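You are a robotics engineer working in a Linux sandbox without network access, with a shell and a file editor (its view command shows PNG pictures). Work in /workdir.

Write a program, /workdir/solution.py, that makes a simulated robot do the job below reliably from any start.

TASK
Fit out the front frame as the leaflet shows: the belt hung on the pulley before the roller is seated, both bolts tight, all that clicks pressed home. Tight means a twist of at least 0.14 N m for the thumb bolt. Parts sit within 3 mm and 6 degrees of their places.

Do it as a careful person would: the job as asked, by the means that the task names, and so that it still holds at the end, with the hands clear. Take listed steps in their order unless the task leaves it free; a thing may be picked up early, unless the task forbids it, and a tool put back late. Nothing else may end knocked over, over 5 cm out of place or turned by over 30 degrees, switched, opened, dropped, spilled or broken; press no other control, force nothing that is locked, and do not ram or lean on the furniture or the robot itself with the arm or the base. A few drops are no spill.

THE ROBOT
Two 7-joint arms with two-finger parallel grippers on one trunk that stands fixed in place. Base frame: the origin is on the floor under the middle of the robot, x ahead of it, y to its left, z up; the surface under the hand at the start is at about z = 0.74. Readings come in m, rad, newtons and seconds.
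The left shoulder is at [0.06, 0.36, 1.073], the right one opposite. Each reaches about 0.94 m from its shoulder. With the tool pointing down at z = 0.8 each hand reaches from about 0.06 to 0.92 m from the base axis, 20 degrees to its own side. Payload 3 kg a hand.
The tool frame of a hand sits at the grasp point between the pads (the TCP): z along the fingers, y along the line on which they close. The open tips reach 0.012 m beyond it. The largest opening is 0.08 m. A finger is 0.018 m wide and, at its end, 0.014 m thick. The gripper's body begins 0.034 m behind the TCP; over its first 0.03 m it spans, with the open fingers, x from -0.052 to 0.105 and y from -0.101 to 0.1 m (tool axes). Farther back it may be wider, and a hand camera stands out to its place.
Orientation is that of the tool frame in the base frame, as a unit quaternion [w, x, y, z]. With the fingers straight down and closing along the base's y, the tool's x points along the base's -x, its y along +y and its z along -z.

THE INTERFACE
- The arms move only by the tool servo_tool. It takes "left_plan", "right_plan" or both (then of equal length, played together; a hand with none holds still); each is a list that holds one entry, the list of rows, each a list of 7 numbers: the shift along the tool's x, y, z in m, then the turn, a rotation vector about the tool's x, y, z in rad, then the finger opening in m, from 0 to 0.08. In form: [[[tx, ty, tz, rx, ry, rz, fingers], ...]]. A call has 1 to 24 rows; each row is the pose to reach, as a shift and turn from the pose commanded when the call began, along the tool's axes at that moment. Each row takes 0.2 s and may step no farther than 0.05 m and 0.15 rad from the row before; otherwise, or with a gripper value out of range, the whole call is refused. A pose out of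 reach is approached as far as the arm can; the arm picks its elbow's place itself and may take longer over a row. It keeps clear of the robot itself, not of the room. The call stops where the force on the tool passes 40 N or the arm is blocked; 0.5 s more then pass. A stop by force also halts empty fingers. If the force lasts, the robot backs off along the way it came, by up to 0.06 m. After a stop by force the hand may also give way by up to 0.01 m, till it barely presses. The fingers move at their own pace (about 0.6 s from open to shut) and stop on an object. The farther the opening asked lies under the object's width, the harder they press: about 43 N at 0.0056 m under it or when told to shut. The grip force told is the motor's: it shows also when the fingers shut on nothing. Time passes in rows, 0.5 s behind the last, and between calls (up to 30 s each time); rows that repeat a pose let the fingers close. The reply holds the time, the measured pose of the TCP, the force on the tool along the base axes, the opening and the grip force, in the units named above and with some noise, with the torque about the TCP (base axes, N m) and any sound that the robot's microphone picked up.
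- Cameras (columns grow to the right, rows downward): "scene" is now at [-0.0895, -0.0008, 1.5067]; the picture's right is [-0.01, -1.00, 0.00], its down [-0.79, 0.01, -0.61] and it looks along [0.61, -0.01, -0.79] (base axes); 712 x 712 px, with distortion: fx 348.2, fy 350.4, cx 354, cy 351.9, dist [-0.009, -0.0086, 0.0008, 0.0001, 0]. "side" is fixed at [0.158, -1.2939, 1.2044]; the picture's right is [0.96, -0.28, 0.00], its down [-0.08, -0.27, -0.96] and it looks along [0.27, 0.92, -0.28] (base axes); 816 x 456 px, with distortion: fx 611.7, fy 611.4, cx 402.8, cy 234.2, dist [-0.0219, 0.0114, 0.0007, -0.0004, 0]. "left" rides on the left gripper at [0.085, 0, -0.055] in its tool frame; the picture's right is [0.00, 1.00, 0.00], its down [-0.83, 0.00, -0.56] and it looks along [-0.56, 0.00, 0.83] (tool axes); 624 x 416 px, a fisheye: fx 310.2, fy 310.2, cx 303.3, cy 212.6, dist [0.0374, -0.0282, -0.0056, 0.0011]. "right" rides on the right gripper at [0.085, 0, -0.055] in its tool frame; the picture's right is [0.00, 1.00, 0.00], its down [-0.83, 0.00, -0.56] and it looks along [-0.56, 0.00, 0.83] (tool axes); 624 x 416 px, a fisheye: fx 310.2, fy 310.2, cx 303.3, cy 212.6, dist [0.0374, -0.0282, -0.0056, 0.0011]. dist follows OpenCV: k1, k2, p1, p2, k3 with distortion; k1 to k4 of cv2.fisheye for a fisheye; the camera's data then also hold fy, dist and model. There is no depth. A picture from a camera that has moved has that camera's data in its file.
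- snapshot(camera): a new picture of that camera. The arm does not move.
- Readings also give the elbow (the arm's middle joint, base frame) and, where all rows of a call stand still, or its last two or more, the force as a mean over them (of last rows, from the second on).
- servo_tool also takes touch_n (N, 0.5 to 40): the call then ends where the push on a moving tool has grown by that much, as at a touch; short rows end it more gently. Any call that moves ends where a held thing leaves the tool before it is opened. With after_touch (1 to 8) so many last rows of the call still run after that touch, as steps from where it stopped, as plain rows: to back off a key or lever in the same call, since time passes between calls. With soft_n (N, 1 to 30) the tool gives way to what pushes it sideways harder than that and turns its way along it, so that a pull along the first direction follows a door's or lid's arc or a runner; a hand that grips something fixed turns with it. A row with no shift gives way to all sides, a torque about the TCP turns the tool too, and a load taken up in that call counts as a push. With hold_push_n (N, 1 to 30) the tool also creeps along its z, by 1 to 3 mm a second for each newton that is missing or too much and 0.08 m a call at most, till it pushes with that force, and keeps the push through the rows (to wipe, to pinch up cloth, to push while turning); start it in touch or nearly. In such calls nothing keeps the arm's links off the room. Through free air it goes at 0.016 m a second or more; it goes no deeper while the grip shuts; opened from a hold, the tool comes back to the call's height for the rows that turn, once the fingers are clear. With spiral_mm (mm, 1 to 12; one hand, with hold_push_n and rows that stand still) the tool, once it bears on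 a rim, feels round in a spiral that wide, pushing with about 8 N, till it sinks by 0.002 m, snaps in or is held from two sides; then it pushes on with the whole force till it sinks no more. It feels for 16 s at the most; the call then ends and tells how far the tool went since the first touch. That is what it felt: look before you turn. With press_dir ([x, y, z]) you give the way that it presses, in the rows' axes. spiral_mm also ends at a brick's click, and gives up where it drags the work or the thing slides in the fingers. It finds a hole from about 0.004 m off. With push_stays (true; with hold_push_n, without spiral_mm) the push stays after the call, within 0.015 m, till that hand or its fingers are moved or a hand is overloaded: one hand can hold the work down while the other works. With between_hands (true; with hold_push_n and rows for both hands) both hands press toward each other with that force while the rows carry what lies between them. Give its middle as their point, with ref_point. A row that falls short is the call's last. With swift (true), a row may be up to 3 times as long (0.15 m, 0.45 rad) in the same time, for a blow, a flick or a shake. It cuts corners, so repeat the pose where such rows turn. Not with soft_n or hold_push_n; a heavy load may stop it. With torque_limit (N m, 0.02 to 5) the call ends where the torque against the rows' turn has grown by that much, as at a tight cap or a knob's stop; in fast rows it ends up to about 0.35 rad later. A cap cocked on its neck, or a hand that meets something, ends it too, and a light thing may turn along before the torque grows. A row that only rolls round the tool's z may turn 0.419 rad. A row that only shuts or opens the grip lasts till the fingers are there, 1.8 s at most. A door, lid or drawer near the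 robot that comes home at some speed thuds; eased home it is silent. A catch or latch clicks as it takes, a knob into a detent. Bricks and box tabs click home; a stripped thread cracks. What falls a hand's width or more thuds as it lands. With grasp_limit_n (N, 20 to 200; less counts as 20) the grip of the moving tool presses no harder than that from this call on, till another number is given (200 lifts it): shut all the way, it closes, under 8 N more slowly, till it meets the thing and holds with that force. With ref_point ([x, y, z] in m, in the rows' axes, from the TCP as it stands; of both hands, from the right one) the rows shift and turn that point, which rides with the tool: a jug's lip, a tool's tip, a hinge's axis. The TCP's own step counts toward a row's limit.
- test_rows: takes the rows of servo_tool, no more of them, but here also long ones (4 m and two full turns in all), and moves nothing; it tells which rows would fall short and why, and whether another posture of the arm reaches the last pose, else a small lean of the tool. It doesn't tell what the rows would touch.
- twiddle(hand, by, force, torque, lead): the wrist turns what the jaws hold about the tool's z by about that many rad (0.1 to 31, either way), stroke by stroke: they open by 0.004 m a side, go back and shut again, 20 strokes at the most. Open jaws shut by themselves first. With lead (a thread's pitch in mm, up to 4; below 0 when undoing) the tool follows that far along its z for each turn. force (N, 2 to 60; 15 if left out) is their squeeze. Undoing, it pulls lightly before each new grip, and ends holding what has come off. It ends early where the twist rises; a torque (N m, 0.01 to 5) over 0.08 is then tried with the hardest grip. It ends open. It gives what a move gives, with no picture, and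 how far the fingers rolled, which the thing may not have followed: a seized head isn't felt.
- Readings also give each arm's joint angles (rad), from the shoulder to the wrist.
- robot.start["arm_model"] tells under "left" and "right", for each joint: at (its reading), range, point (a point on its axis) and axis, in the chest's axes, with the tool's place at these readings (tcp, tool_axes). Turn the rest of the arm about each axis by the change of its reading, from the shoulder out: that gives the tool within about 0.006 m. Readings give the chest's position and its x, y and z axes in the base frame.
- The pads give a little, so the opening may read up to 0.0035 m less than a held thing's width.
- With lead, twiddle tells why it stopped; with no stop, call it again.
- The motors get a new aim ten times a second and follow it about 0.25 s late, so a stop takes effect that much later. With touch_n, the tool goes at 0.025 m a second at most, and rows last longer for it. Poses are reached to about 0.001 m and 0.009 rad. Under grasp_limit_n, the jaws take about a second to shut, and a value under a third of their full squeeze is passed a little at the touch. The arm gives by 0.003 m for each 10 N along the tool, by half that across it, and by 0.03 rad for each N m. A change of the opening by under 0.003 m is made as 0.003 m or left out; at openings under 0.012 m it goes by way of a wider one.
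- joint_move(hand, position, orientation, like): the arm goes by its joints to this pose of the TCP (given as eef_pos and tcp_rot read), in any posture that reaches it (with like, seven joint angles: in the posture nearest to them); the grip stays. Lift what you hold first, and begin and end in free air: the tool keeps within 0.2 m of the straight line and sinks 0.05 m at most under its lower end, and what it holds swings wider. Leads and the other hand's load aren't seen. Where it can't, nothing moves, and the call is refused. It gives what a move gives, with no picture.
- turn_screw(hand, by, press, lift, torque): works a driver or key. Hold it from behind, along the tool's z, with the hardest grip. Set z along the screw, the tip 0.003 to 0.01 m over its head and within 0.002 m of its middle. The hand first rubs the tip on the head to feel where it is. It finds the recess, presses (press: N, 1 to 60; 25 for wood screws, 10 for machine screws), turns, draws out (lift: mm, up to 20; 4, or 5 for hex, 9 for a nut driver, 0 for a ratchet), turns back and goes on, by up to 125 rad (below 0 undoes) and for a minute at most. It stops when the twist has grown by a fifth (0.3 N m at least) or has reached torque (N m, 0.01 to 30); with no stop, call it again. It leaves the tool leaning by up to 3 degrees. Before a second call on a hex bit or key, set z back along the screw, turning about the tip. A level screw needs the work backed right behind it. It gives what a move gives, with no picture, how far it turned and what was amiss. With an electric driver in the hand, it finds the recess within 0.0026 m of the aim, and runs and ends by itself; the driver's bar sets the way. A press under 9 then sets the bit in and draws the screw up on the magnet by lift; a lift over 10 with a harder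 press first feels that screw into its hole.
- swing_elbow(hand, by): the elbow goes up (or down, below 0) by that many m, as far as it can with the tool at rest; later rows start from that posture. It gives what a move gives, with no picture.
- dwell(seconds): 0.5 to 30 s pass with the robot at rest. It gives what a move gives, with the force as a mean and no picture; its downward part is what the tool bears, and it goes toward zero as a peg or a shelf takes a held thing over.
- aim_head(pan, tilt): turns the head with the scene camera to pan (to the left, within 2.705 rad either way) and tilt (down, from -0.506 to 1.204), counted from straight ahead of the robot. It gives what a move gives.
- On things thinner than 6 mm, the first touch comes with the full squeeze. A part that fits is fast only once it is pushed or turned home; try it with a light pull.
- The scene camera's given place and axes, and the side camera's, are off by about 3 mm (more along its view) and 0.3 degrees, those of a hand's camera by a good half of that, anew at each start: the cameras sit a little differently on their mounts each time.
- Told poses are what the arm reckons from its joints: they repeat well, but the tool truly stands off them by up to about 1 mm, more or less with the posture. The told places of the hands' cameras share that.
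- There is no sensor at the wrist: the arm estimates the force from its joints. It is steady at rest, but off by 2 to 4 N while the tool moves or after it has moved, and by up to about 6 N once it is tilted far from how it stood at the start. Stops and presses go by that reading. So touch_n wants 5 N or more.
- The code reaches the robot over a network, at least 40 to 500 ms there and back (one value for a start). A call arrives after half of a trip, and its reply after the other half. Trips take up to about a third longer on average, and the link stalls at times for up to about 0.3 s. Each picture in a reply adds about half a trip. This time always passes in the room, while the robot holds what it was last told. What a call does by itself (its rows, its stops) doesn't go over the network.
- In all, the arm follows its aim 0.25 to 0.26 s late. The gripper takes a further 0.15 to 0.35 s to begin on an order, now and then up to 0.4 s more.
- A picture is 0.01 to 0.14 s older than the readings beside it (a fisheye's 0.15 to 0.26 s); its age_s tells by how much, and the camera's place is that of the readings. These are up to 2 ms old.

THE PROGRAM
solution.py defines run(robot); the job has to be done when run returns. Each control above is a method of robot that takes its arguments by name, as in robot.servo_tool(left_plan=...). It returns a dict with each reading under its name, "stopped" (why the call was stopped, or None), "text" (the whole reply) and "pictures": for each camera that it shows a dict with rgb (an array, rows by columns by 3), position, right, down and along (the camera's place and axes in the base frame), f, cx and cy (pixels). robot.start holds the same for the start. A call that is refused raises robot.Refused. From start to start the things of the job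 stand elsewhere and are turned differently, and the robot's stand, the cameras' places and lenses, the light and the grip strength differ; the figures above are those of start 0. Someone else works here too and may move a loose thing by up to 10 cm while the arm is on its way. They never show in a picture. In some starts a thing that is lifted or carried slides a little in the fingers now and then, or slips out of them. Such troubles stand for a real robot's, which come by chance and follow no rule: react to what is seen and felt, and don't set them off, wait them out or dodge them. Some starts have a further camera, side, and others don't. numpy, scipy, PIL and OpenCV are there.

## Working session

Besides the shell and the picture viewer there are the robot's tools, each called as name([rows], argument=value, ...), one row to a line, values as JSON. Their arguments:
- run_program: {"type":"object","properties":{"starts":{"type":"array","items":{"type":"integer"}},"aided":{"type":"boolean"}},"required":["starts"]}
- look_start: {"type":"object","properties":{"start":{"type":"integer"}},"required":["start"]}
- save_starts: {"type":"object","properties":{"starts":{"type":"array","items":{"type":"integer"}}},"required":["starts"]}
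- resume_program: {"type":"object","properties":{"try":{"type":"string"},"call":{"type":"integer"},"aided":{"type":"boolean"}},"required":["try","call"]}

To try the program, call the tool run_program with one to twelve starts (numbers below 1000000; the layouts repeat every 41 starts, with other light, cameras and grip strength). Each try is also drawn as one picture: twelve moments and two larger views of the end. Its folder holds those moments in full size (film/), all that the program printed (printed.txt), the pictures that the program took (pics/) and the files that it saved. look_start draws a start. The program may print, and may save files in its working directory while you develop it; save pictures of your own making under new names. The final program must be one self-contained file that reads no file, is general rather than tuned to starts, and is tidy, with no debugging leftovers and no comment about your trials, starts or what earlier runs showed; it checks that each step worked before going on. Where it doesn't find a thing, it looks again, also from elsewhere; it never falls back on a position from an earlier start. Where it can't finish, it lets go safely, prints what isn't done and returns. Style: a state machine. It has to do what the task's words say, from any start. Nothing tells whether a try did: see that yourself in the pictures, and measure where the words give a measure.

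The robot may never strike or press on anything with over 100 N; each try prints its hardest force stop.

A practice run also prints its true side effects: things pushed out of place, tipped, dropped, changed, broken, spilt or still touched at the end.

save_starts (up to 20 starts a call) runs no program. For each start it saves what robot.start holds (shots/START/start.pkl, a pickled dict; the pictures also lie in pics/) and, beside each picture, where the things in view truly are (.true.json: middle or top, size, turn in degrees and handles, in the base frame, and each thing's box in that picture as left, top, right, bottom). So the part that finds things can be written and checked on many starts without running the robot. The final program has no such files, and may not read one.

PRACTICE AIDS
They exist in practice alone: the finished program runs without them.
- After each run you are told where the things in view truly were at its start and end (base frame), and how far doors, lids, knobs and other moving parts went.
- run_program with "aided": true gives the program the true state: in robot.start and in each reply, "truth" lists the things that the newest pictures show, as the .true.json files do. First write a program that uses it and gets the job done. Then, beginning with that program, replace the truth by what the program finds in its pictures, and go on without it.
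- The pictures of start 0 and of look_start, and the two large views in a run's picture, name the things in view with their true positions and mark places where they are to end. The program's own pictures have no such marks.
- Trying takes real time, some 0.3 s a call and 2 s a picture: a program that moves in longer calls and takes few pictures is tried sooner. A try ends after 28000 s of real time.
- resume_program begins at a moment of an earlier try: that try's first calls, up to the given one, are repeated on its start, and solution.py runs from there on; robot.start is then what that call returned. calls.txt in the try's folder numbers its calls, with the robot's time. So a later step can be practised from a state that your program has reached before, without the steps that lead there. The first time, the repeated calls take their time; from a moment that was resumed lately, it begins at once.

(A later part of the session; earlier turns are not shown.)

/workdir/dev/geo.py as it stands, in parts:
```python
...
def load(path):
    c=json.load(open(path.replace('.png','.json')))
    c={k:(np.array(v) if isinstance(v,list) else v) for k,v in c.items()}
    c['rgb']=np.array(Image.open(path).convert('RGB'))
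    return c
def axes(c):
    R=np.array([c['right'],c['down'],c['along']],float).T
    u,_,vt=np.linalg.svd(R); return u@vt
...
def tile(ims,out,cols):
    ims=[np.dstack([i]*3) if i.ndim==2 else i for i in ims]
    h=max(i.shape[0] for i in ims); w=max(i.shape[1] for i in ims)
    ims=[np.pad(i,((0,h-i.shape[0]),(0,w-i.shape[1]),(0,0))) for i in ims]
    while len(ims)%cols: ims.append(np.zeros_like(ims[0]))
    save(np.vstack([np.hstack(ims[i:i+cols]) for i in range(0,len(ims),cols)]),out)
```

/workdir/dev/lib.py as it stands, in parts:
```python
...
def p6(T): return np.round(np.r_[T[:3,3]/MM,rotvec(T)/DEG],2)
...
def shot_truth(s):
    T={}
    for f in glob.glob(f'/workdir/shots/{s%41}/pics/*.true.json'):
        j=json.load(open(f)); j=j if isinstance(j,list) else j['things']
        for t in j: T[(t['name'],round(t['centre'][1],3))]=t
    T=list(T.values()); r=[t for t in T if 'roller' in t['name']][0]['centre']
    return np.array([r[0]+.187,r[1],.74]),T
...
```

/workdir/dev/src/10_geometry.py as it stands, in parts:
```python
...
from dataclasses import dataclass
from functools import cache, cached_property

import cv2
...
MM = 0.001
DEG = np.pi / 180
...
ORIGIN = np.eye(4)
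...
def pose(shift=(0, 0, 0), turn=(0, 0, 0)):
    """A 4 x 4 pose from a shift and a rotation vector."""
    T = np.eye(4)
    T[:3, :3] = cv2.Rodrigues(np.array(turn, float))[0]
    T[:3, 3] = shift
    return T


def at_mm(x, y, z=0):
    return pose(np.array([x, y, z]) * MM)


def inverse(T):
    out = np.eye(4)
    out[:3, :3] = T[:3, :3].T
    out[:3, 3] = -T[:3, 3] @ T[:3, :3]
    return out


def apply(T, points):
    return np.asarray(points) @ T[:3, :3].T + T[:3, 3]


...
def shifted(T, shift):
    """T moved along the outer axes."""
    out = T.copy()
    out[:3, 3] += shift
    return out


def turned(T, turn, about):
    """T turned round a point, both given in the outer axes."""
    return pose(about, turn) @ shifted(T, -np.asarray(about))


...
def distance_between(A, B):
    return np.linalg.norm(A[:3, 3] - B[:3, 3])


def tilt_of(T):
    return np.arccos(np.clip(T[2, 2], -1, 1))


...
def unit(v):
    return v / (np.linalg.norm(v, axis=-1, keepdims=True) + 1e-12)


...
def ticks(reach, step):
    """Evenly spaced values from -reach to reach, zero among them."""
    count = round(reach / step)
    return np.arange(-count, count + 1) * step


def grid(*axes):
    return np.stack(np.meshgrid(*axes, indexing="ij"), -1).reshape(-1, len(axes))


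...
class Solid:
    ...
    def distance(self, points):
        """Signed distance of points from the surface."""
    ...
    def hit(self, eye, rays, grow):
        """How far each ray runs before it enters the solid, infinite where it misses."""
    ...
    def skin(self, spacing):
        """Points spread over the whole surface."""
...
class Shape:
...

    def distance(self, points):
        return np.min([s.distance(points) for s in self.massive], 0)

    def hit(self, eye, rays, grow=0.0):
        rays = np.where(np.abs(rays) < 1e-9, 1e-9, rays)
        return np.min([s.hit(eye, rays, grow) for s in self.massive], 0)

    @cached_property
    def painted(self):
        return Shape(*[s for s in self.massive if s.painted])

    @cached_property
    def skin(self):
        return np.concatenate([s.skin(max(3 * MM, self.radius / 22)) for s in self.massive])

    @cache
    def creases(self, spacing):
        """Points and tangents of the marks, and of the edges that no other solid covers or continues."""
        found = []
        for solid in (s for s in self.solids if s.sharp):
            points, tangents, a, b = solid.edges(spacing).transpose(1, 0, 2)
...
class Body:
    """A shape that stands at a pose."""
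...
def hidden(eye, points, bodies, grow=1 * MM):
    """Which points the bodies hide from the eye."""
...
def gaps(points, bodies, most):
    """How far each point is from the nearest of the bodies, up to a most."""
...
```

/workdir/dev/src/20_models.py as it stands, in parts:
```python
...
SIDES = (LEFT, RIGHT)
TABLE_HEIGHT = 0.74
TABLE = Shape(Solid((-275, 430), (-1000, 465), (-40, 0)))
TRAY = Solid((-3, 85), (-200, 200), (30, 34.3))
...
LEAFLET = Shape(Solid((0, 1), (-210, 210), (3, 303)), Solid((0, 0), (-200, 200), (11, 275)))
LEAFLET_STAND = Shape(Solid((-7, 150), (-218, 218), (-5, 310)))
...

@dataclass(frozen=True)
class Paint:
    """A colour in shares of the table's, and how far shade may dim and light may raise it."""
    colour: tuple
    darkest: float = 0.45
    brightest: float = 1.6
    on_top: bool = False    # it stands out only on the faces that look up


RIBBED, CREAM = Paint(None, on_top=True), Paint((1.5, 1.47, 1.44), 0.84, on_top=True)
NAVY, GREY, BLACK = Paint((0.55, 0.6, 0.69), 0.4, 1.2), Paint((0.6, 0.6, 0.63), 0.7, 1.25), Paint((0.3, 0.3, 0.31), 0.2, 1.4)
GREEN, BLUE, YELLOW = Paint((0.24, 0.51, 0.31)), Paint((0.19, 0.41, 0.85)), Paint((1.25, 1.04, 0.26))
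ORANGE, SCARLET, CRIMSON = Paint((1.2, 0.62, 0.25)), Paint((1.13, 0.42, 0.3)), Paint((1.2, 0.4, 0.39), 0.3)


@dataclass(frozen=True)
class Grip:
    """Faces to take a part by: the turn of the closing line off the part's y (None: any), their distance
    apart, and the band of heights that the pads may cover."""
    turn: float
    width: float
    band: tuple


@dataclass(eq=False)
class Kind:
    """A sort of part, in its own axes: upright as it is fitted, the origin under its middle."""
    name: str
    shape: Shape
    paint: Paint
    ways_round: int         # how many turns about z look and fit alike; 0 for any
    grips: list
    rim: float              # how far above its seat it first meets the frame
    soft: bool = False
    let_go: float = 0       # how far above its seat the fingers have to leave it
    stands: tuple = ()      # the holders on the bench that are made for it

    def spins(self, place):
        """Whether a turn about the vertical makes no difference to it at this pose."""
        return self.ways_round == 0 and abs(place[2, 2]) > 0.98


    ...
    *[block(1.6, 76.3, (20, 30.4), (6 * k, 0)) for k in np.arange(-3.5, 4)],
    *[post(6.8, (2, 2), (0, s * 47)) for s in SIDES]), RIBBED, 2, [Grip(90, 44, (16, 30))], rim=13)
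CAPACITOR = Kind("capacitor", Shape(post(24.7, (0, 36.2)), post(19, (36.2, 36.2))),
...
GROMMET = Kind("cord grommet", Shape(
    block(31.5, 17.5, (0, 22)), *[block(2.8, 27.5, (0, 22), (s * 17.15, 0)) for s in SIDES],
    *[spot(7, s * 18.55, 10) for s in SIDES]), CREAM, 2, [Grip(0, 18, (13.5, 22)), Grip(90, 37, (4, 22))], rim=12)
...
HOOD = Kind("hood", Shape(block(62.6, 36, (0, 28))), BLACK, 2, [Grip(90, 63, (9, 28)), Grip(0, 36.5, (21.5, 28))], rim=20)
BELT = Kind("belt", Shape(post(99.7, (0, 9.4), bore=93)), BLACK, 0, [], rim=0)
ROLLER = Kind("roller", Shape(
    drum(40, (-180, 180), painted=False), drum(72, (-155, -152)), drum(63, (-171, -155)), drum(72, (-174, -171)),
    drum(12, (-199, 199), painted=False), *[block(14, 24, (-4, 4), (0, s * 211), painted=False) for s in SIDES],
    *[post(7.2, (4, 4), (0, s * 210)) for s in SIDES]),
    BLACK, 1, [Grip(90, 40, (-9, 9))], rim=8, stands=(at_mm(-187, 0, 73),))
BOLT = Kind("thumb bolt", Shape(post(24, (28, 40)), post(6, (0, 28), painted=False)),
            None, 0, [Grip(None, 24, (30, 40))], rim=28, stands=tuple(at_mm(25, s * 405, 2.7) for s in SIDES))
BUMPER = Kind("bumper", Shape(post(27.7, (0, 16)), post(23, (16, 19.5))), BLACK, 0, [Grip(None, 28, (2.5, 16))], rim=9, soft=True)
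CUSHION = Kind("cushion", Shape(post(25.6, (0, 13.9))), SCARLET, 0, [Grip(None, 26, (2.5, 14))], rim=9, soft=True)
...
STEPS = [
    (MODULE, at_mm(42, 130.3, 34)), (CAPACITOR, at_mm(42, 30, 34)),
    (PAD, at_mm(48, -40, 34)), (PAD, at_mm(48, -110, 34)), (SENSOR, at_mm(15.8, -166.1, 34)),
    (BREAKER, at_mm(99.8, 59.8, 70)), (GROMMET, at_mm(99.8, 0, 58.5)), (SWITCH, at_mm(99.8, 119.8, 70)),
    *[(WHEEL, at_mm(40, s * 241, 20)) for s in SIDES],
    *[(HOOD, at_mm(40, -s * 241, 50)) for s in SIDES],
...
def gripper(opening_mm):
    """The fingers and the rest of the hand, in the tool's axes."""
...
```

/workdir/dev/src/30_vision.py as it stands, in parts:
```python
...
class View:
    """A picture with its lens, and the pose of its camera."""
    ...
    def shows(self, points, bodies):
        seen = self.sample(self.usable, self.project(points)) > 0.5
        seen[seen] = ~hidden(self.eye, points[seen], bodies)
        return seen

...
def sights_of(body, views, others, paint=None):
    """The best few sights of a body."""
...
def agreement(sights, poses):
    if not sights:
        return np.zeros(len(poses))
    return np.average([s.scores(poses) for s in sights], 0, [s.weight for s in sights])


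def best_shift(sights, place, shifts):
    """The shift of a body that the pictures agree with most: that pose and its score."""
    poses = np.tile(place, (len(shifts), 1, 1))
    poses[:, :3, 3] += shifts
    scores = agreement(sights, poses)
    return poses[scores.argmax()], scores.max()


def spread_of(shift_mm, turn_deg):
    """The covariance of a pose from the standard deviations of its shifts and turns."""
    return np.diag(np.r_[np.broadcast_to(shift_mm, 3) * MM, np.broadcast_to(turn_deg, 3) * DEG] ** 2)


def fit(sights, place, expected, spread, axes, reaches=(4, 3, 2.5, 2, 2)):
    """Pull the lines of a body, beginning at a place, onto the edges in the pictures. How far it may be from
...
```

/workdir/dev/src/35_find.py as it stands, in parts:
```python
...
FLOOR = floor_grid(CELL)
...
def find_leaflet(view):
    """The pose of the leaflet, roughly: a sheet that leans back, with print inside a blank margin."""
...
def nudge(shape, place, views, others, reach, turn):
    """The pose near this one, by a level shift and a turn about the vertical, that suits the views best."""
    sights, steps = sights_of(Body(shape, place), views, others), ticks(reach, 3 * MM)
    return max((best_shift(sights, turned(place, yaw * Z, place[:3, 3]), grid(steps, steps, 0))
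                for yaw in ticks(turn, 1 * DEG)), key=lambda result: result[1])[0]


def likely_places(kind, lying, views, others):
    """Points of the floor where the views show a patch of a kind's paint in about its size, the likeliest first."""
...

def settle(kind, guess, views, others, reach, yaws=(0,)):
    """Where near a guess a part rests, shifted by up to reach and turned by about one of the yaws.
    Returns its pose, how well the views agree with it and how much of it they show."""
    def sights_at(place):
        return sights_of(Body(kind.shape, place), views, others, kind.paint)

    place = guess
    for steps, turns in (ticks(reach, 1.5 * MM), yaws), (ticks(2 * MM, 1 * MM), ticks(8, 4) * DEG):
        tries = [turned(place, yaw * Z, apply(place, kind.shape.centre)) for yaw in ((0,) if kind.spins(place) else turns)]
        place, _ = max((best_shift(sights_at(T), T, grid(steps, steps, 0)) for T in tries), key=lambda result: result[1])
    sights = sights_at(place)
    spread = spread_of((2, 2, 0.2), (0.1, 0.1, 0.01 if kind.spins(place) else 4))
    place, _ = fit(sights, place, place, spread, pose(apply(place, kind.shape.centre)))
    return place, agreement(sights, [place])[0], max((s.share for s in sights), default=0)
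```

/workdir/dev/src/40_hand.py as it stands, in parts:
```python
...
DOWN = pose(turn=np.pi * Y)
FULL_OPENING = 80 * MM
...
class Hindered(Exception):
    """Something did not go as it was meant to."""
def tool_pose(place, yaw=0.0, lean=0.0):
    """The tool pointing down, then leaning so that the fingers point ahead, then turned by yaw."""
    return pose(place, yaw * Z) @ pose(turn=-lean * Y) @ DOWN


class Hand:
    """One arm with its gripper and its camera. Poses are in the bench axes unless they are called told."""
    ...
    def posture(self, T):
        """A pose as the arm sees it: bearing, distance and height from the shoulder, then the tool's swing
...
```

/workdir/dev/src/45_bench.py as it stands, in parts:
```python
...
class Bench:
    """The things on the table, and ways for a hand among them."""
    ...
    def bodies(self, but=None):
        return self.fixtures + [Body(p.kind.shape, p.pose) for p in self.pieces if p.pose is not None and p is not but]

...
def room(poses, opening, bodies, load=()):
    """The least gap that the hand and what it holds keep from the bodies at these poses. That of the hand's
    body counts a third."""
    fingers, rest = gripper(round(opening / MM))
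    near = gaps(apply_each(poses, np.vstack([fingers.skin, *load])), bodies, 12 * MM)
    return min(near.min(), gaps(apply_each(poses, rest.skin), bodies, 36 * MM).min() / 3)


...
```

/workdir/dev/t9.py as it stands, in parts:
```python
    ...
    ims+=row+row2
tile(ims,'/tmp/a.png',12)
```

```bash
cd /workdir/dev; python - <<'EOF'
p='/workdir/dev/src/35_find.py'; s=open(p).read()
a=s.index('def settle')
s=s[:a]+'''@dataclass
class Match:
    """A pose for a part, how well the views agree with it, and how much of the part the best one shows."""
    pose: np.ndarray
    score: float
    share: float


def judged(sights, place):
    return Match(place, agreement(sights, [place])[0], max((s.share for s in sights), default=0))


def settle(kind, guess, views, others, reach, yaws=(0,)):
    """Match a resting part near a guess: shifted by up to reach, and turned by about one of the yaws."""
    def sights_at(T):
        return sights_of(Body(kind.shape, T), views, others, kind.paint)

    def spun(T, angles):
        return [turned(T, yaw * Z, apply(T, kind.shape.centre)) for yaw in ((0,) if kind.spins(T) else angles)]

    steps = ticks(reach, 1.5 * MM)
    place, _ = max((best_shift(sights_at(T), T, grid(steps, steps, 0)) for T in spun(guess, yaws)), key=itemgetter(1))
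    sights, steps = sights_at(place), ticks(min(reach, kind.shape.radius / 8), 1 * MM)
    fine = ticks(min(9 * DEG, 10 * MM / kind.shape.radius), 1.7 * MM / kind.shape.radius)
    place, _ = max((best_shift(sights, T, grid(steps, steps, 0)) for T in spun(place, fine)), key=itemgetter(1))
    sights, spread = sights_at(place), spread_of((2, 2, 0.2), (0.1, 0.1, 0.01 if kind.spins(place) else 4))
    return judged(sights, fit(sights, place, place, spread, pose(apply(place, kind.shape.centre)))[0])


def candidates(kind, views, others):
    """Matches of a kind of part wherever it may be, the likelier places first."""
    for stand in kind.stands:
        if gaps(apply(stand, kind.shape.painted.centre[None]), others, 5 * MM)[0] > 0:
            yield settle(kind, stand, views, others, 3 * MM)
    if kind.paint and not kind.stands:
        for place in likely_places(kind, ORIGIN, views, others)[:5]:
            match = settle(kind, pose(place), views, others, 5 * MM + kind.shape.radius / 6, np.arange(0, 180, 15) * DEG)
            if TABLE.distance(match.pose[None, :3, 3] * (1, 1, 0) - 20 * MM * Z)[0] < -6 * MM:
                yield match


def locate_held(kind, expected, tool, view, others):
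    """Match a part between the fingers, where it may have slid or tipped since it was taken."""
    pads, results = tool @ pose(3 * MM * Z), []
    shifts = grid(ticks(6 * MM, 1.2 * MM), 0, ticks(12 * MM, 1.2 * MM)) @ tool[:3, :3].T
    for tip in ticks(24, 8) * DEG:
        place = turned(expected, tip * tool[:3, 1], pads[:3, 3])
        sights = sights_of(Body(kind.shape, place), [view], others, kind.paint)
        if tip == 0:
            unmoved = judged(sights, fit(sights, place, place, spread_of((1, 0.7, 0.4), (0.3, 0.7, 0.7)), pads, (6, 4, 3, 2))[0])
        place, _ = best_shift(sights, place, shifts)
        sights = sights_of(Body(kind.shape, place), [view], others, kind.paint)
        results.append(judged(sights, fit(sights, place, expected, spread_of((3, 0.7, 6), (0.5, 12, 0.7)), pads)[0]))
    moved = max(results, key=lambda match: match.score * min(match.share / (unmoved.share + 0.01) + 0.3, 1))
    note("held", unmoved.score, unmoved.share, p6(inverse(pads) @ unmoved.pose @ inverse(expected) @ pads), moved.score, moved.share, p6(inverse(pads) @ moved.pose @ inverse(expected) @ pads))  #DBG
    return moved if moved.score > unmoved.score + 0.1 else unmoved
'''
s=s.replace("key=lambda result: result[1])[0]","key=itemgetter(1))[0]")
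open(p,'w').write(s)
p='/workdir/dev/src/10_geometry.py'; s=open(p).read()
s=s.replace("from functools import cache, cached_property\n","from enum import Enum, auto\nfrom functools import cache, cached_property\nfrom operator import attrgetter, itemgetter\n")
open(p,'w').write(s)
p='/workdir/dev/src/20_models.py'; s=open(p).read()
s=s.replace('''    def spins(self, place):''','''    @cached_property
    def turns(self):
        """The turns about its z that leave the part as it was."""
        return [pose(turn=angle * Z) for angle in np.linspace(0, 2 * np.pi, self.ways_round or 24, False)]

    def spins(self, place):''')
open(p,'w').write(s)
EOF
cat > src/50_plan.py <<'EOF'


# ------------------------------------------------------------------ choosing grasps

HOVER = 70 * MM
LEANS = np.array([0, -10, 10, -20, 20, -30, 28, -40, 35, -48, 42]) * DEG
SLIDES = np.array([0, -2, 2, -4, 4, -6, 6]) * 12.5 * MM


@dataclass
class Access:
    """How a hand gets to a pose from above: the poses on the way back up, and how far the fingers are open."""
    cost: float = np.inf
    way: list = None
    opening: float = 0


@dataclass
class Transfer:
    """How a hand takes a piece and where it leaves it. The hold is the tool's pose in the piece's axes."""
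    cost: float = np.inf
    hand: Hand = None
    piece: Piece = None
    hold: np.ndarray = None
    width: float = 0
    pick: Access = None
    goal: np.ndarray = None


@cache
def holds(kind):
    """The ways to hold a kind of part, as cost, hold and width, the handiest first."""
    found = []
    for (rank, grip), lean, back in itertools.product(enumerate(kind.grips), LEANS, (0, 5 * MM)):
        if (lean or not back) and not (lean and kind in (ROLLER, BOLT)):
            height = (grip.band[0] + 9 * (np.cos(lean) + abs(np.sin(lean)))) * MM
            hold = tool_pose((-np.sign(lean) * back, 0, height), 0, lean) @ pose(-3 * MM * Z)
            found += [(2 * rank + abs(lean) / (14 * DEG) + 400 * back,
                       pose(turn=((grip.turn or 0) + more) * DEG * Z) @ hold, grip.width * MM)
                      for more in ((0, 180) if kind.ways_round == 1 else (0,))]
    return sorted(found, key=itemgetter(0))


def effort(hand, tool):
    """The cost of a pose for the arm alone."""
    strain = max(hand.strain(tool), hand.strain(shifted(tool, 0.12 * Z)))
    turn = abs(hand.posture(tool)[-1] - hand.posture(hand.aim)[-1])
    return np.inf if strain > 1 else 10 * max(strain - 0.8, 0) + 0.3 * turn


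def way_up(hand, tool, opening, bodies, target):
    """The access to one pose. To take a target from under something, the hand slides out level first."""
    best = Access()
    if room([tool], opening, bodies) < 1.2 * MM:
        return best
    ahead = unit(tool[:3, 0] * (1, 1, 0))
    for slide in SLIDES if target else [0]:
        cost = 2 + abs(slide) / (25 * MM) if slide else 0
        if cost >= best.cost:
            break
        level = [4 * MM * Z + ahead * s for s in np.linspace(0, slide, 1 + round(abs(slide) / (12.5 * MM))) if slide]
        shifts = level + [ahead * slide + height * MM * Z for height in (6, 14, 24, 36, 50, 70, 95, 130)]
        gap = room([shifted(tool, shift) for shift in shifts], opening, bodies)
        above = shifted(tool, ahead * slide + HOVER * Z)
        if target:
            points = apply(target.pose, target.shape.skin[::3])
            points = points[points[:, 2] > target.top - 8 * MM]
            gap = min(gap, gaps(points + np.array(shifts)[:, None], bodies, 5 * MM).min() + 2 * MM)
            cost += 4 * hidden(apply(above, hand.lens[:3, 3]), points, bodies).mean() ** 2
        cost += max(6 - gap / MM, 0)
        if gap > 1.5 * MM and cost < best.cost:
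            best = Access(cost, [tool, *[shifted(tool, shift) for shift in level[::2]], above], opening)
    return best


def best_access(hand, tools, openings, bodies, target=None, limit=np.inf):
    """The cheapest access to any of some poses, with the first of the openings that there is room for."""
    best = Access()
    options = [(effort(hand, tool) + 2 * rank, tool, opening) for tool in tools for rank, opening in enumerate(openings)]
    for cost, tool, opening in sorted(options, key=itemgetter(0)):
        if cost >= min(best.cost, limit):
            break
        access = way_up(hand, tool, opening, bodies, target)
        access.cost += cost
        best = min(best, access, key=attrgetter("cost"))
    return best


def put_access(hand, kind, hold, width, goal, bodies, limit=np.inf):
    return best_access(hand, [goal @ turn @ hold for turn in kind.turns], [width + 6 * MM], bodies, limit=limit)


def plan_transfer(hands, piece, goal, bodies):
    """The cheapest way to bring a piece to a goal in one go."""
    best, kind = Transfer(), piece.kind
    for (cost, hold, width), hand in itertools.product(holds(kind), hands):
        pick = best_access(hand, [piece.pose @ turn @ hold for turn in kind.turns], [width + 12 * MM, width + 6 * MM],
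                           bodies, Body(kind.shape, piece.pose), best.cost - cost)
        if cost + pick.cost < best.cost:
            cost += pick.cost + put_access(hand, kind, hold, width, goal, bodies, best.cost - cost - pick.cost).cost
            best = min(best, Transfer(cost, hand, piece, hold, width, pick, goal), key=attrgetter("cost"))
    return best


def press_access(hand, point, bodies):
    """The cheapest access that sets the tips of the shut fingers on a point."""
    for lean in LEANS:
        tools = [tool_pose(point, yaw, lean) @ at_mm(-9 * np.sign(lean), 0, -12) for yaw in np.arange(0, 360, 15) * DEG]
        access = best_access(hand, tools, [0], bodies)
        if access.way:
            return access
    raise Hindered("no room to press it home")
EOF
cat > t10.py <<'EOF'
from lib import *
def note(*a): pass
KINDS={k.name.split()[-1]:k for k,_ in STEPS}
def truth_bench(s):
    st=pickle.load(open(f'/workdir/shots/{s}/start.pkl','rb')); o,tr=shot_truth(s)
    hands=[Hand(None,sd,dict(st),pose(o)) for sd in SIDES]; bench=Bench()
    for h in hands: h.told_aim=inverse(h.base)@h.rest
    sv=View(st['pictures']['scene']); sv.pose=inverse(pose(o))@sv.told
    bench.fixtures.append(Body(LEAFLET_STAND,nudge(LEAFLET,find_leaflet(sv),[sv],bench.bodies(),42*MM,12*DEG)))
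    for t in tr:
        k=KINDS.get(t['name'].split()[-1])
        if k is None: print('?',t['name']); continue
        p=[p for p in bench.pieces if p.kind is k and p.pose is None][0]
        p.pose=pose((np.array(t['centre'])-o)*(1,1,0),(t['yaw']+90)*DEG*Z)
        if k.stands: p.pose=min(k.stands,key=lambda T:distance_between(T,p.pose))
    return hands,bench
if __name__=='__main__':
  for s in range(int(sys.argv[1]),40,2):
    hands,bench=truth_bench(s); line=f'{s:2d}'; t=time.time()
    for kind,seat in STEPS:
        ps=[p for p in bench.pieces if p.kind is kind and p.pose is not None and not p.fitted]
        if kind is BELT: ps[0].pose=None; continue
        if not ps: continue
        p=min(ps,key=lambda p:distance_between(p.pose,seat))
        tf=plan_transfer(hands,p,shifted(seat,kind.let_go*MM*Z),bench.bodies(p))
        line+=f' {kind.name.split()[-1][:3]}:'+(f'{tf.hand.name[0]}{tf.cost:.0f}'+(f'/{tilt_of(tf.hold@DOWN)/DEG:.0f}' if tilt_of(tf.hold@DOWN)>.01 else '')+'s'*(len(tf.pick.way)>2) if tf.hand else 'XXXX')
        p.pose,p.fitted=seat,True
    print(line,f'{time.time()-t:.0f}s',flush=True)
EOF
export OMP_NUM_THREADS=1; python t10.py 0 > /tmp/o1 2>&1 & python t10.py 1 >/tmp/o2 2>&1; wait; cat /tmp/o1 /tmp/o2
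```

```text
 0 mod:XXXX cap:l2 pad:r0 pad:l0 gro:XXXX whe:l0 whe:r0 hoo:r2/20 hoo:XXXX rol:l0 bol:l0 bum:l2/30 cus:l3/30 bum:r1/10 cus:r5/30 10s
 2 mod:XXXX cap:l1/10 pad:l0 pad:r1 gro:r2/10 whe:l0 whe:r0 hoo:XXXX hoo:l1 rol:l0 bol:l0 bum:l3/30 cus:l1 bum:r0 cus:r10/30s 14s
 4 mod:XXXX cap:l1/10 pad:r0 pad:l0 gro:l2 whe:l0 whe:r0 hoo:r1 hoo:l1 rol:l0 bol:l0 bum:l1/10 cus:l10/48 bum:r1/10 cus:r12/30s 16s
 6 mod:XXXX cap:l1/10 pad:r0 pad:l0 gro:l1 whe:l0 whe:r0 hoo:r1/10 hoo:l1 rol:l0 bol:l0 bum:l0 cus:l3/30 bum:r2/30 cus:r0 6s
 8 mod:XXXX cap:l1/10 pad:r0 pad:l0 gro:XXXX whe:l0 whe:r0 hoo:r1 hoo:l3/30 rol:l0 bol:l0 bum:l0 cus:l3/30 bum:r0 cus:r4/30 8s
10 mod:XXXX cap:l1/10 pad:r0 pad:l0 gro:l5/30 whe:l0 whe:r0 hoo:r1 hoo:l1 rol:l0 bol:l0 bum:l3/20 cus:l0 bum:r0 cus:r15/30s 12s
12 mod:XXXX cap:l1 pad:r0 pad:l0 gro:XXXX whe:l0 whe:r0 hoo:r5/30 hoo:l2/20 rol:l0 bol:l0 bum:l3/20 cus:l0 bum:r0 cus:r8/28 8s
14 mod:XXXX cap:l1/10 pad:r0 pad:l0 gro:r3/20 whe:l0 whe:r0 hoo:r1/10 hoo:l3/20 rol:l0 bol:l0 bum:XXXX cus:l3/30 bum:r3/30 cus:r0 11s
16 mod:XXXX cap:r1/10 pad:l1/10 pad:r0 gro:l1 whe:l0 whe:r0 hoo:r5/30 hoo:l9/48 rol:l0 bol:l0 bum:l0 cus:l1/10 bum:r3/30 cus:r0 8s
18 mod:XXXX cap:l1/10 pad:r2/20 pad:l5/20 gro:XXXX whe:l0 whe:r0 hoo:r2/20 hoo:l9/20 rol:l0 bol:XXXX bum:l7/30 cus:l3/30 bum:r7/28 cus:r0 9s
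20 mod:XXXX cap:r2/20 pad:r0 pad:l0 gro:r7/30 whe:l0 whe:r0 hoo:r2/20 hoo:l2/20 rol:l0 bol:l0 bum:l0 cus:l3/20 bum:r0 cus:r12/30 9s
22 mod:XXXX cap:l2/10 pad:r0 pad:l0 gro:r2 whe:l0 whe:r0 hoo:r3/10 hoo:l1 rol:l0 bol:l0 bum:l0 cus:l4/20 bum:r0 cus:r6/30 9s
24 mod:XXXX cap:l2 pad:r0 pad:l0 gro:r1/10 whe:l0 whe:r0 hoo:r5/48 hoo:l8/20 rol:l0 bol:l0 bum:l3/30 cus:l4/20 bum:r0 cus:XXXX 11s
26 mod:XXXX cap:r1/10 pad:l1 pad:r0 gro:XXXX whe:l0 whe:r0 hoo:r2/10 hoo:l1 rol:l0 bol:l0 bum:l8/20 cus:l3/30 bum:r0 cus:r0 10s
28 mod:XXXX cap:l2/10 pad:r0 pad:l0 gro:r2/10 whe:l0 whe:r0 hoo:r1 hoo:l1 rol:l0 bol:l0 bum:l2/20 cus:l3/20 bum:r2/20 cus:r1 7s
30 mod:XXXX cap:r1 pad:r0 pad:l0 gro:l2 whe:l0 whe:r0 hoo:r6/48 hoo:l11/40 rol:l0 bol:l0 bum:XXXX cus:l0 bum:r0 cus:r1 9s
32 mod:XXXX cap:l1/10 pad:r1/10 pad:l3/20 gro:l3/28 whe:l0 whe:r0 hoo:r1 hoo:l7/20 rol:l0 bol:XXXX bum:l3/20 cus:l0 bum:r2 cus:r0 7s
34 mod:XXXX cap:l0 pad:r0 pad:l1/10 gro:l1 whe:l0 whe:r0 hoo:r2/20 hoo:l9/48 rol:l0 bol:l1 bum:l5/10 cus:l0 bum:r0 cus:r2/10 8s
36 mod:XXXX cap:l2 pad:r1 pad:l0 gro:l3/10 whe:l0 whe:r0 hoo:r1 hoo:l1 rol:l0 bol:l0 bum:l0 cus:l11/40s bum:r7/20 cus:r0 16s
38 mod:XXXX cap:l1/10 pad:r0 pad:l0 gro:r2/10 whe:l0 whe:r0 hoo:r1/10 hoo:l2/20 rol:l0 bol:l0 bum:l2/30 cus:l7/40s bum:r1 cus:r4/30 13s
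 1 mod:XXXX cap:l1/10 pad:r0 pad:l0 gro:r5/40 whe:l0 whe:r0 hoo:r1 hoo:l1 rol:l0 bol:l0 bum:l5/20 cus:l3/30 bum:r0 cus:r6/28 10s
 3 mod:XXXX cap:l1/10 pad:r0 pad:l0 gro:r1/10 whe:l0 whe:r0 hoo:r1 hoo:l1 rol:l0 bol:l0 bum:l0 cus:l11/40s bum:r0 cus:r2 10s
 5 mod:XXXX cap:r2/20 pad:r0 pad:l2/20 gro:XXXX whe:l0 whe:r0 hoo:r1 hoo:l4/10 rol:l0 bol:l0 bum:l5/40 cus:l4/30 bum:r0 cus:r3/10 8s
 7 mod:XXXX cap:l2/10 pad:r0 pad:l0 gro:XXXX whe:l0 whe:r0 hoo:r1 hoo:l3/20 rol:l0 bol:l0 bum:l0 cus:l3/30 bum:r2/20 cus:r4/30 8s
 9 mod:XXXX cap:l1/10 pad:r0 pad:l0 gro:r1/10 whe:l0 whe:r0 hoo:r10/48 hoo:l1 rol:l0 bol:l0 bum:l0 cus:l2/20 bum:r0 cus:XXXX 12s
11 mod:XXXX cap:l1/10 pad:r0 pad:l0 gro:XXXX whe:l0 whe:r0 hoo:r1 hoo:l1/10 rol:l0 bol:l0 bum:XXXX cus:l2/20 bum:r4/40 cus:r10/30s 16s
13 mod:XXXX cap:l0 pad:r1/10 pad:l1/10 gro:r16/30s whe:l0 whe:r0 hoo:r10/48 hoo:l11/40 rol:l0 bol:l1 bum:l3/30 cus:l0 bum:r1 cus:r0 8s
15 mod:XXXX cap:l2/10 pad:r0 pad:l0 gro:XXXX whe:l0 whe:r0 hoo:r1 hoo:l1 rol:l0 bol:l0 bum:l2/20 cus:l4/30 bum:r0 cus:r4/30 9s
17 mod:XXXX cap:l1/10 pad:r1/10 pad:l0 gro:r3/10 whe:l0 whe:r0 hoo:r1 hoo:l1 rol:l0 bol:l0 bum:l2/30 cus:l3/30 bum:r0 cus:r5/30 8s
19 mod:XXXX cap:l2 pad:r0 pad:l0 gro:l12/48 whe:l0 whe:r0 hoo:r1 hoo:l1 rol:l0 bol:l0 bum:l2/20 cus:l1 bum:r3/30 cus:r4/30 10s
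21 mod:XXXX cap:r1/20 pad:r0 pad:l0 gro:r2/10 whe:l0 whe:r0 hoo:r1/10 hoo:XXXX rol:l0 bol:l0 bum:l0 cus:l0 bum:r0 cus:r4/30 7s
23 mod:XXXX cap:l1/10 pad:r0 pad:l0 gro:r2/20 whe:l0 whe:r0 hoo:r1 hoo:l1/10 rol:l0 bol:l0 bum:l0 cus:l0 bum:r0 cus:r0 5s
25 mod:XXXX cap:l2/10 pad:r2/20 pad:l0 gro:l2/20 whe:l0 whe:r0 hoo:r1 hoo:l1 rol:l0 bol:l0 bum:l0 cus:l3/30 bum:r3/20 cus:r4/30 8s
27 mod:XXXX cap:l0 pad:r0 pad:l1/10 gro:XXXX whe:l0 whe:r0 hoo:r1 hoo:l1 rol:r0 bol:l1 bum:l1/10 cus:l8/40s bum:r0 cus:r2/20 13s
29 mod:XXXX cap:r1/10 pad:r1/10 pad:l0 gro:XXXX whe:l0 whe:r0 hoo:r1 hoo:XXXX rol:l0 bol:l0 bum:l2/30 cus:l1 bum:r1 cus:r0 7s
31 mod:XXXX cap:l2/10 pad:r0 pad:l0 gro:l9/48 whe:l0 whe:r0 hoo:XXXX hoo:l1/10 rol:l0 bol:l0 bum:l0 cus:l0 bum:r0 cus:r0 7s
33 mod:XXXX cap:l1/10 pad:r1/10 pad:l7/28 gro:XXXX whe:l0 whe:r0 hoo:r1/10 hoo:l2/20 rol:l0 bol:XXXX bum:l5/30 cus:l7/20 bum:r6/28 cus:r2/20 10s
35 mod:XXXX cap:l1/10 pad:r0 pad:l0 gro:r5/20 whe:l0 whe:r0 hoo:r10/48 hoo:l1 rol:l0 bol:l0 bum:l3/30 cus:l0 bum:r1 cus:r0 7s
37 mod:XXXX cap:l2/10 pad:r0 pad:l1/10 gro:XXXX whe:l0 whe:r0 hoo:r1 hoo:l3/20 rol:l0 bol:l0 bum:l0 cus:l2/20 bum:r1/10 cus:r0 7s
39 mod:XXXX cap:l2 pad:r0 pad:l0 gro:l7/40 whe:l0 whe:r0 hoo:r4/20 hoo:l1 rol:l0 bol:l0 bum:l0 cus:l3/30 bum:r2/30 cus:r4/30 10s
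```

```bash
cd /workdir/dev; sed -i 's/Grip(90, 44, (16, 30))/Grip(90, 44, (20, 30))/' src/20_models.py; cat >> lib.py <<'EOF'
def topmap(bodies,c,half=.13,res=.001,extra=()):
    st=ticks(half,res)[::-1]; P=grid(st,st,0)+np.r_[c[:2],0]; eye=np.r_[c[:2],20.]
    d=np.min([b.hit(eye,unit(P-eye)) for b in bodies],0); h=(20-d*np.abs(unit(P-eye)[:,2])).reshape(len(st),-1)
    im=cv2.applyColorMap(np.clip(h/.1*255+30,0,255).astype(np.uint8),cv2.COLORMAP_VIRIDIS)[...,::-1].copy()
    for pts,col in extra:
        for p in pts: cv2.circle(im,(round((c[1]+half-p[1])/res),round((c[0]+half-p[0])/res)),0,col,-1)
    return im
EOF
cat > t11.py <<'EOF'
from t10 import *
ims=[]
for s,kind,side in [(0,GROMMET,1),(8,GROMMET,1),(12,GROMMET,1),(18,GROMMET,1),(26,GROMMET,1),(5,GROMMET,1),(7,GROMMET,1),(11,GROMMET,1),(15,GROMMET,1),(27,GROMMET,1),(29,GROMMET,1),(33,GROMMET,1),(37,GROMMET,1),(0,HOOD,1),(2,HOOD,-1),(21,HOOD,1),(29,HOOD,1),(31,HOOD,-1),(14,BUMPER,1),(30,BUMPER,1),(11,BUMPER,1),(24,CUSHION,-1),(9,CUSHION,-1)]:
    hands,bench=truth_bench(s)
    for k,seat in STEPS:
        if k is kind or (k is BUMPER and kind is CUSHION): break
        ps=[p for p in bench.pieces if p.kind is k and p.pose is not None and not p.fitted]
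        if ps: p=ps[0]; p.pose,p.fitted=seat,True
    p=[p for p in bench.pieces if p.kind is kind and p.pose[1,3]*side>0][0]; b=bench.bodies(p); best=(np.inf,)
    for (c,hold,w),h in itertools.product(holds(kind),hands):
        a=best_access(h,[p.pose@t@hold for t in kind.turns],[w+12*MM,w+6*MM],b,Body(kind.shape,p.pose),best[0]-c)
        if c+a.cost<best[0]: best=(c+a.cost,h.name,round(w/MM),round(np.arcsin(-hold[2,0])/DEG),len(a.way))
    im=topmap(b,p.pose[:3,3],.13,.001,[(apply(p.pose,kind.shape.skin),(255,0,0))]); cv2.putText(im,f'{s} {best[0]:.0f} {best[1:]}',(2,14),0,.45,(255,255,255),1); ims.append(im)
tile(ims,'/tmp/a.png',6)
EOF
OMP_NUM_THREADS=1 python t11.py
```

```text
(no output)
```

View /tmp/a.png

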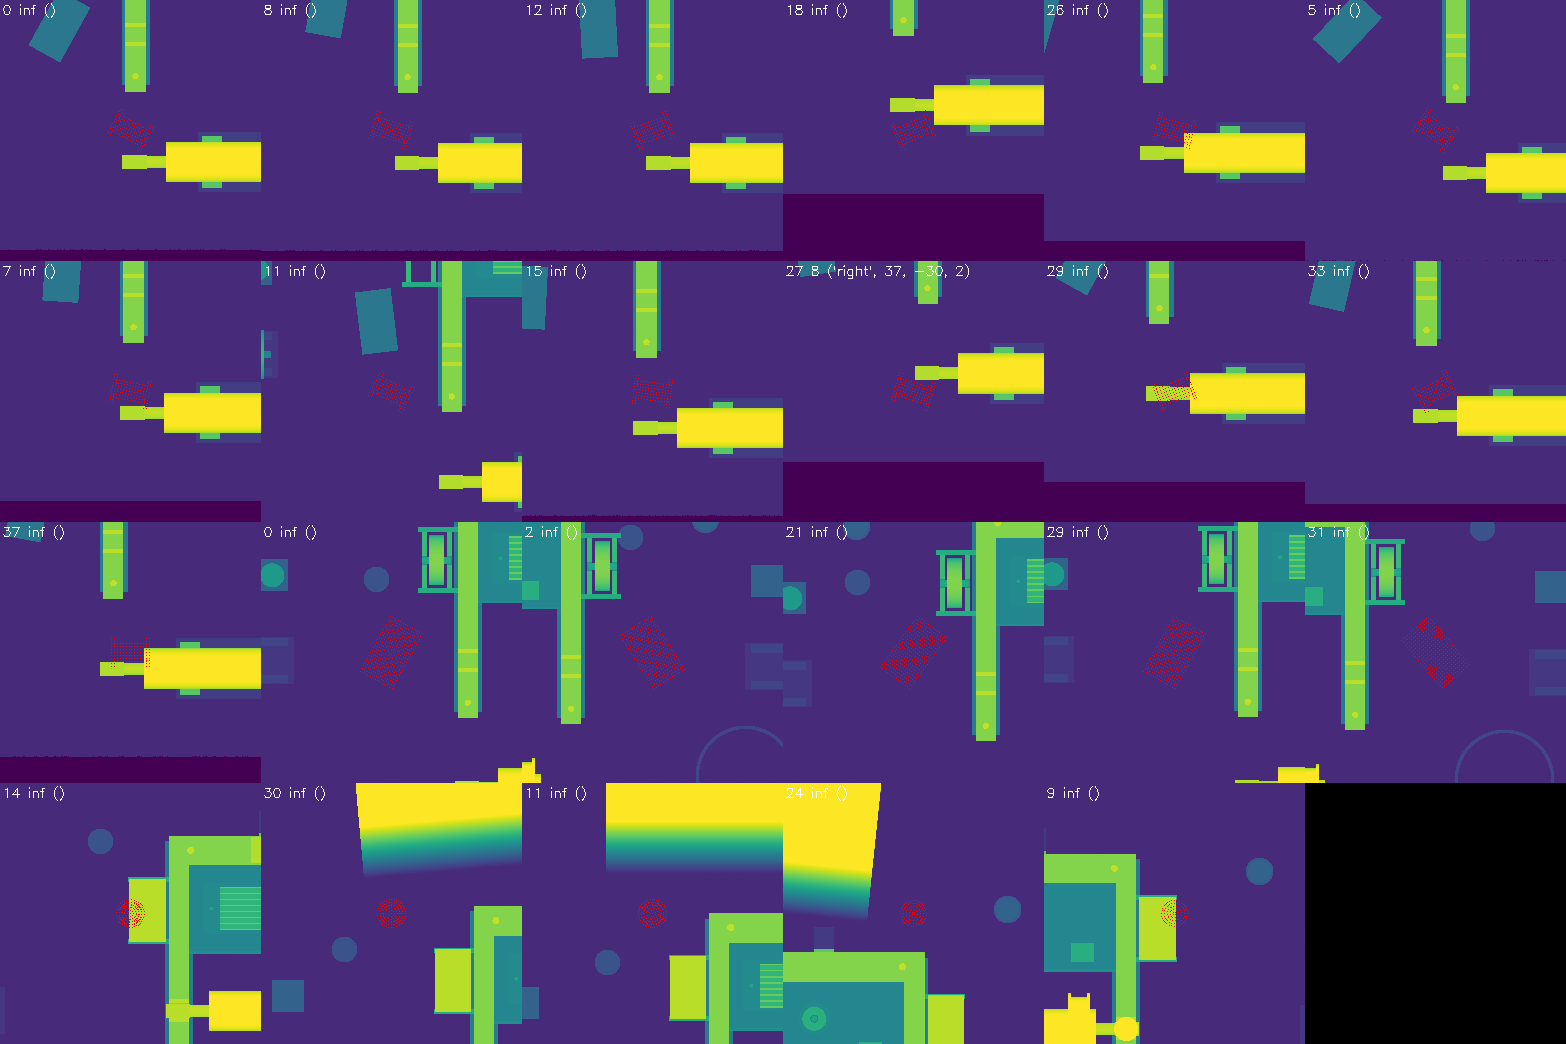

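```bash
cd /workdir/dev; python - <<'EOF'
p='/workdir/dev/src/50_plan.py'; s=open(p).read()
s=s.replace("level = [4 * MM * Z + ahead","level = [2 * MM * Z + ahead")
s=s.replace('''def press_access(''','''def loose_grasps(body):
    """Grasps that need not meet a part's faces squarely, as cost, tool pose with the part midway between the
    fingers, width, and how far to the side the hand comes down, so that closing draws the part over."""
    skin, found = apply(body.pose, body.shape.skin), []
    floor = skin[:, 2].min()
    for yaw, lean, roll, back, high in grid(np.arange(0, 360, 15) * DEG, np.array([0, 20, -25, -48]) * DEG,
                                            ticks(14, 14) * DEG, np.array([0, 7, 14]) * MM, (0, 1)):
        tool = tool_pose(body.centre, yaw, lean) @ pose(turn=roll * X) @ pose(-3 * MM * Z)
        tips = apply(tool, grid((-9, 9), (-35, 35), 12) * MM)[:, 2].min()
        level = max(floor + 3 * MM, body.top - (9 + 20 * abs(roll)) * MM) if high else floor + 3 * MM
        tool = shifted(tool, (level - tips) * Z + back * (np.sign(lean) or 1) * unit(tool[:3, 0] * (1, 1, 0)))
        x, y, z = apply(inverse(tool), skin).T
        caught = y[(np.abs(x) < 7.5 * MM) & (np.abs(z - 3 * MM) < 7.5 * MM)]
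        if len(caught) and np.ptp(caught) > 0.7 * np.ptp(y):
            width, tool = np.ptp(caught), tool @ pose((caught.max() + caught.min()) / 2 * Y)
            askew = 0 if body.shape.round and tilt_of(body.pose) < 0.2 else np.arccos(np.abs(tool[:3, 1] @ body.pose[:3, :3]).max())
            cost = abs(lean) / (30 * DEG) + abs(roll) / (7 * DEG) + askew / (8 * DEG) + 200 * back
            spare = (FULL_OPENING - width) / 2 - 4 * MM
            found += [(cost + 60 * abs(side), tool, width, side) for side in (0, spare, -spare) if spare > 0]
    return sorted(found, key=itemgetter(0))


def free_spots(body, bodies):
    """Places on the table with room for a part and for a hand around it, the better and nearer ones first."""
    spots = FLOOR[::4, ::4].reshape(-1, 3)
    spots = spots[(spots[:, 2] == 0) & (TABLE.distance(spots - 0.1 * Z) < -body.shape.radius - 15 * MM)]
    things = [b for b in bodies if b.shape is not TABLE]
    spots = spots[gaps(spots + 10 * MM * Z, things, 0.2) > body.shape.radius + 25 * MM]
    merit = gaps(spots + 70 * MM * Z, [b for b in things if b.top > 45 * MM], 0.12)
    return spots[np.argsort(0.12 * np.linalg.norm(spots - body.centre, axis=1) - merit)]


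def plan_aside(hands, piece, bodies):
    """A way to bring a piece that is hard to get at to where it stands free."""
    body = Body(piece.kind.shape, piece.pose)
    spots = free_spots(body, bodies)[:60:4]
    for cost, tool, width, side in loose_grasps(body):
        opening = min(width + 2 * abs(side) + 14 * MM, FULL_OPENING)
        hand = min(hands, key=lambda hand: effort(hand, tool))
        if effort(hand, tool) == np.inf or room([tool @ pose(side * Y)], opening, [*bodies, body]) < 2 * MM:
            continue
        pick, hold = way_up(hand, tool @ pose(side * Y), opening, [*bodies, body], body), body.back @ tool
        for spot in spots if pick.way else ():
            if put_access(hand, piece.kind, hold, width, pose(spot), bodies).way:
                return Transfer(cost + pick.cost, hand, piece, hold, width, pick, pose(spot))
    return Transfer()


def press_access(''')
s=s.replace("gaps(points + np.array(shifts)[:, None], bodies, 5 * MM).min() + 2 * MM)\n            cost += 4 * hidden(apply(above, hand.lens[:3, 3]), points, bodies).mean() ** 2",
"gaps(points + np.array(shifts)[:, None], others, 5 * MM).min() + 2 * MM)\n            cost += 4 * hidden(apply(above, hand.lens[:3, 3]), points, others).mean() ** 2")
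s=s.replace("    ahead = unit(tool[:3, 0] * (1, 1, 0))\n","    ahead, others = unit(tool[:3, 0] * (1, 1, 0)), [body for body in bodies if body is not target]\n")
s=s.replace("def loose_grasps(body):","def loose_grasps(kind, body):").replace("0 if body.shape.round and tilt_of(body.pose) < 0.2 else","0 if kind.spins(body.pose) else").replace("in loose_grasps(body)","in loose_grasps(piece.kind, body)")
open(p,'w').write(s)
p='/workdir/dev/src/20_models.py'; s=open(p).read()
s=s.replace("(-1000, 465), (-40, 0)))","(-1000, 465), (-200, 0)))")
open(p,'w').write(s)
p='/workdir/dev/t11.py'; s=open(p).read()
a=s.index("    for (c,hold,w),h in")
s=s[:a]+'''    t=time.time(); tf=plan_aside(hands,p,b); ex=[(apply(p.pose,kind.shape.skin),(255,0,0))]
    if tf.hand:
        f,r=gripper(round(tf.pick.opening/MM)); ex=[(apply(tf.pick.way[0],r.skin),(200,200,200)),(apply(tf.pick.way[0],f.skin),(0,255,255))]+ex
        print(s,kind.name,round(tf.cost,1),round(tf.pick.cost,1),tf.hand.name,round(tf.width/MM),round(tf.pick.opening/MM),tf.hold[:3,3]/MM,tf.hold[:3,1],round(tilt_of(tf.hold@DOWN)/DEG),len(tf.pick.way),tf.goal[:2,3]/MM,round(time.time()-t,1))
    else: print(s,kind.name,'none',round(time.time()-t,1))
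    im=topmap(b,p.pose[:3,3],.13,.001,ex); cv2.putText(im,f'{s} {tf.cost:.0f}',(2,14),0,.45,(255,255,255),1); ims.append(im)
tile(ims,'/tmp/a.png',6)
'''
open(p,'w').write(s)
EOF
OMP_NUM_THREADS=1 python t11.py
```

```text
0 cord grommet 14.4 8.0 right 39 53 [ 2.65 16.12 17.72] [-0.96  0.28  0.  ] 48 5 [-219.  399.] 3.6
8 cord grommet 10.2 5.8 right 28 42 [ 9.21 -1.86 17.68] [-0.29  0.96  0.  ] 25 4 [-195.  351.] 1.1
12 cord grommet 12.3 7.9 right 26 40 [ 9.79 -1.98 17.72] [-0.19  0.98  0.  ] 48 5 [-195.  351.] 1.1
18 cord grommet 9.7 5.8 right 24 38 [ 9.59 -2.38 27.72] [-0.12  0.99  0.  ] 48 4 [-219.  351.] 0.9
26 cord grommet none 8.7
5 cord grommet 12.6 7.0 right 45 80 [ 0.98  2.   17.72] [-0.9   0.44  0.  ] 48 4 [-195.  351.] 2.2
7 cord grommet 13.7 7.8 right 39 80 [ 2.    0.98 17.72] [-0.44  0.9   0.  ] 48 5 [-195.  351.] 2.7
11 cord grommet 6.5 1.9 right 35 49 [ 4.37  1.61 29.18] [ 0.97  0.12 -0.23] 24 2 [-219.  399.] 1.3
15 cord grommet none 8.4
27 cord grommet 5.0 1.8 right 42 56 [ 0.5   2.17 17.72] [-0.97  0.22  0.  ] 48 2 [-219.  399.] 1.3
29 cord grommet 14.8 9.6 right 28 42 [16.33  0.09 17.72] [0.1  0.99 0.  ] 48 6 [-195.  351.] 1.7
33 cord grommet none 8.5
37 cord grommet none 8.0
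0 hood 4.4 1.8 left 67 80 [-0.63  1.15 33.68] [-0.97 -0.24  0.  ] 25 2 [-171.  351.] 0.7
2 hood 4.2 1.4 right 70 80 [-0.69 -0.86 33.35] [-0.96  0.29  0.  ] 20 2 [ 141. -441.] 0.8
21 hood 5.8 1.9 left 37 51 [-0.32  3.06 33.64] [-0.1   0.96 -0.24] 14 2 [213. 399.] 1.6
29 hood 5.0 2.4 left 67 80 [-0.63  1.15 33.68] [-0.97 -0.24  0.  ] 25 2 [-171.  351.] 0.7
31 hood 4.1 1.1 right 43 57 [-0.97 -0.33 17.35] [-0.33  0.95  0.  ] 20 2 [ 165. -369.] 0.9
14 bumper none 19.9
30 bumper 3.2 1.2 left 28 42 [-0.04  2.34 22.71] [-0.02  0.97 -0.24] 14 2 [-171.  327.] 1.3
11 bumper none 13.6
24 cushion 6.0 3.0 right 26 80 [ 0.27 -2.21 17.72] [0.99 0.12 0.  ] 48 2 [ 237. -297.] 2.4
9 cushion 10.4 7.4 right 26 40 [ 1.12 -9.16 17.72] [0.99 0.12 0.  ] 48 4 [ 165. -345.] 3.8
```

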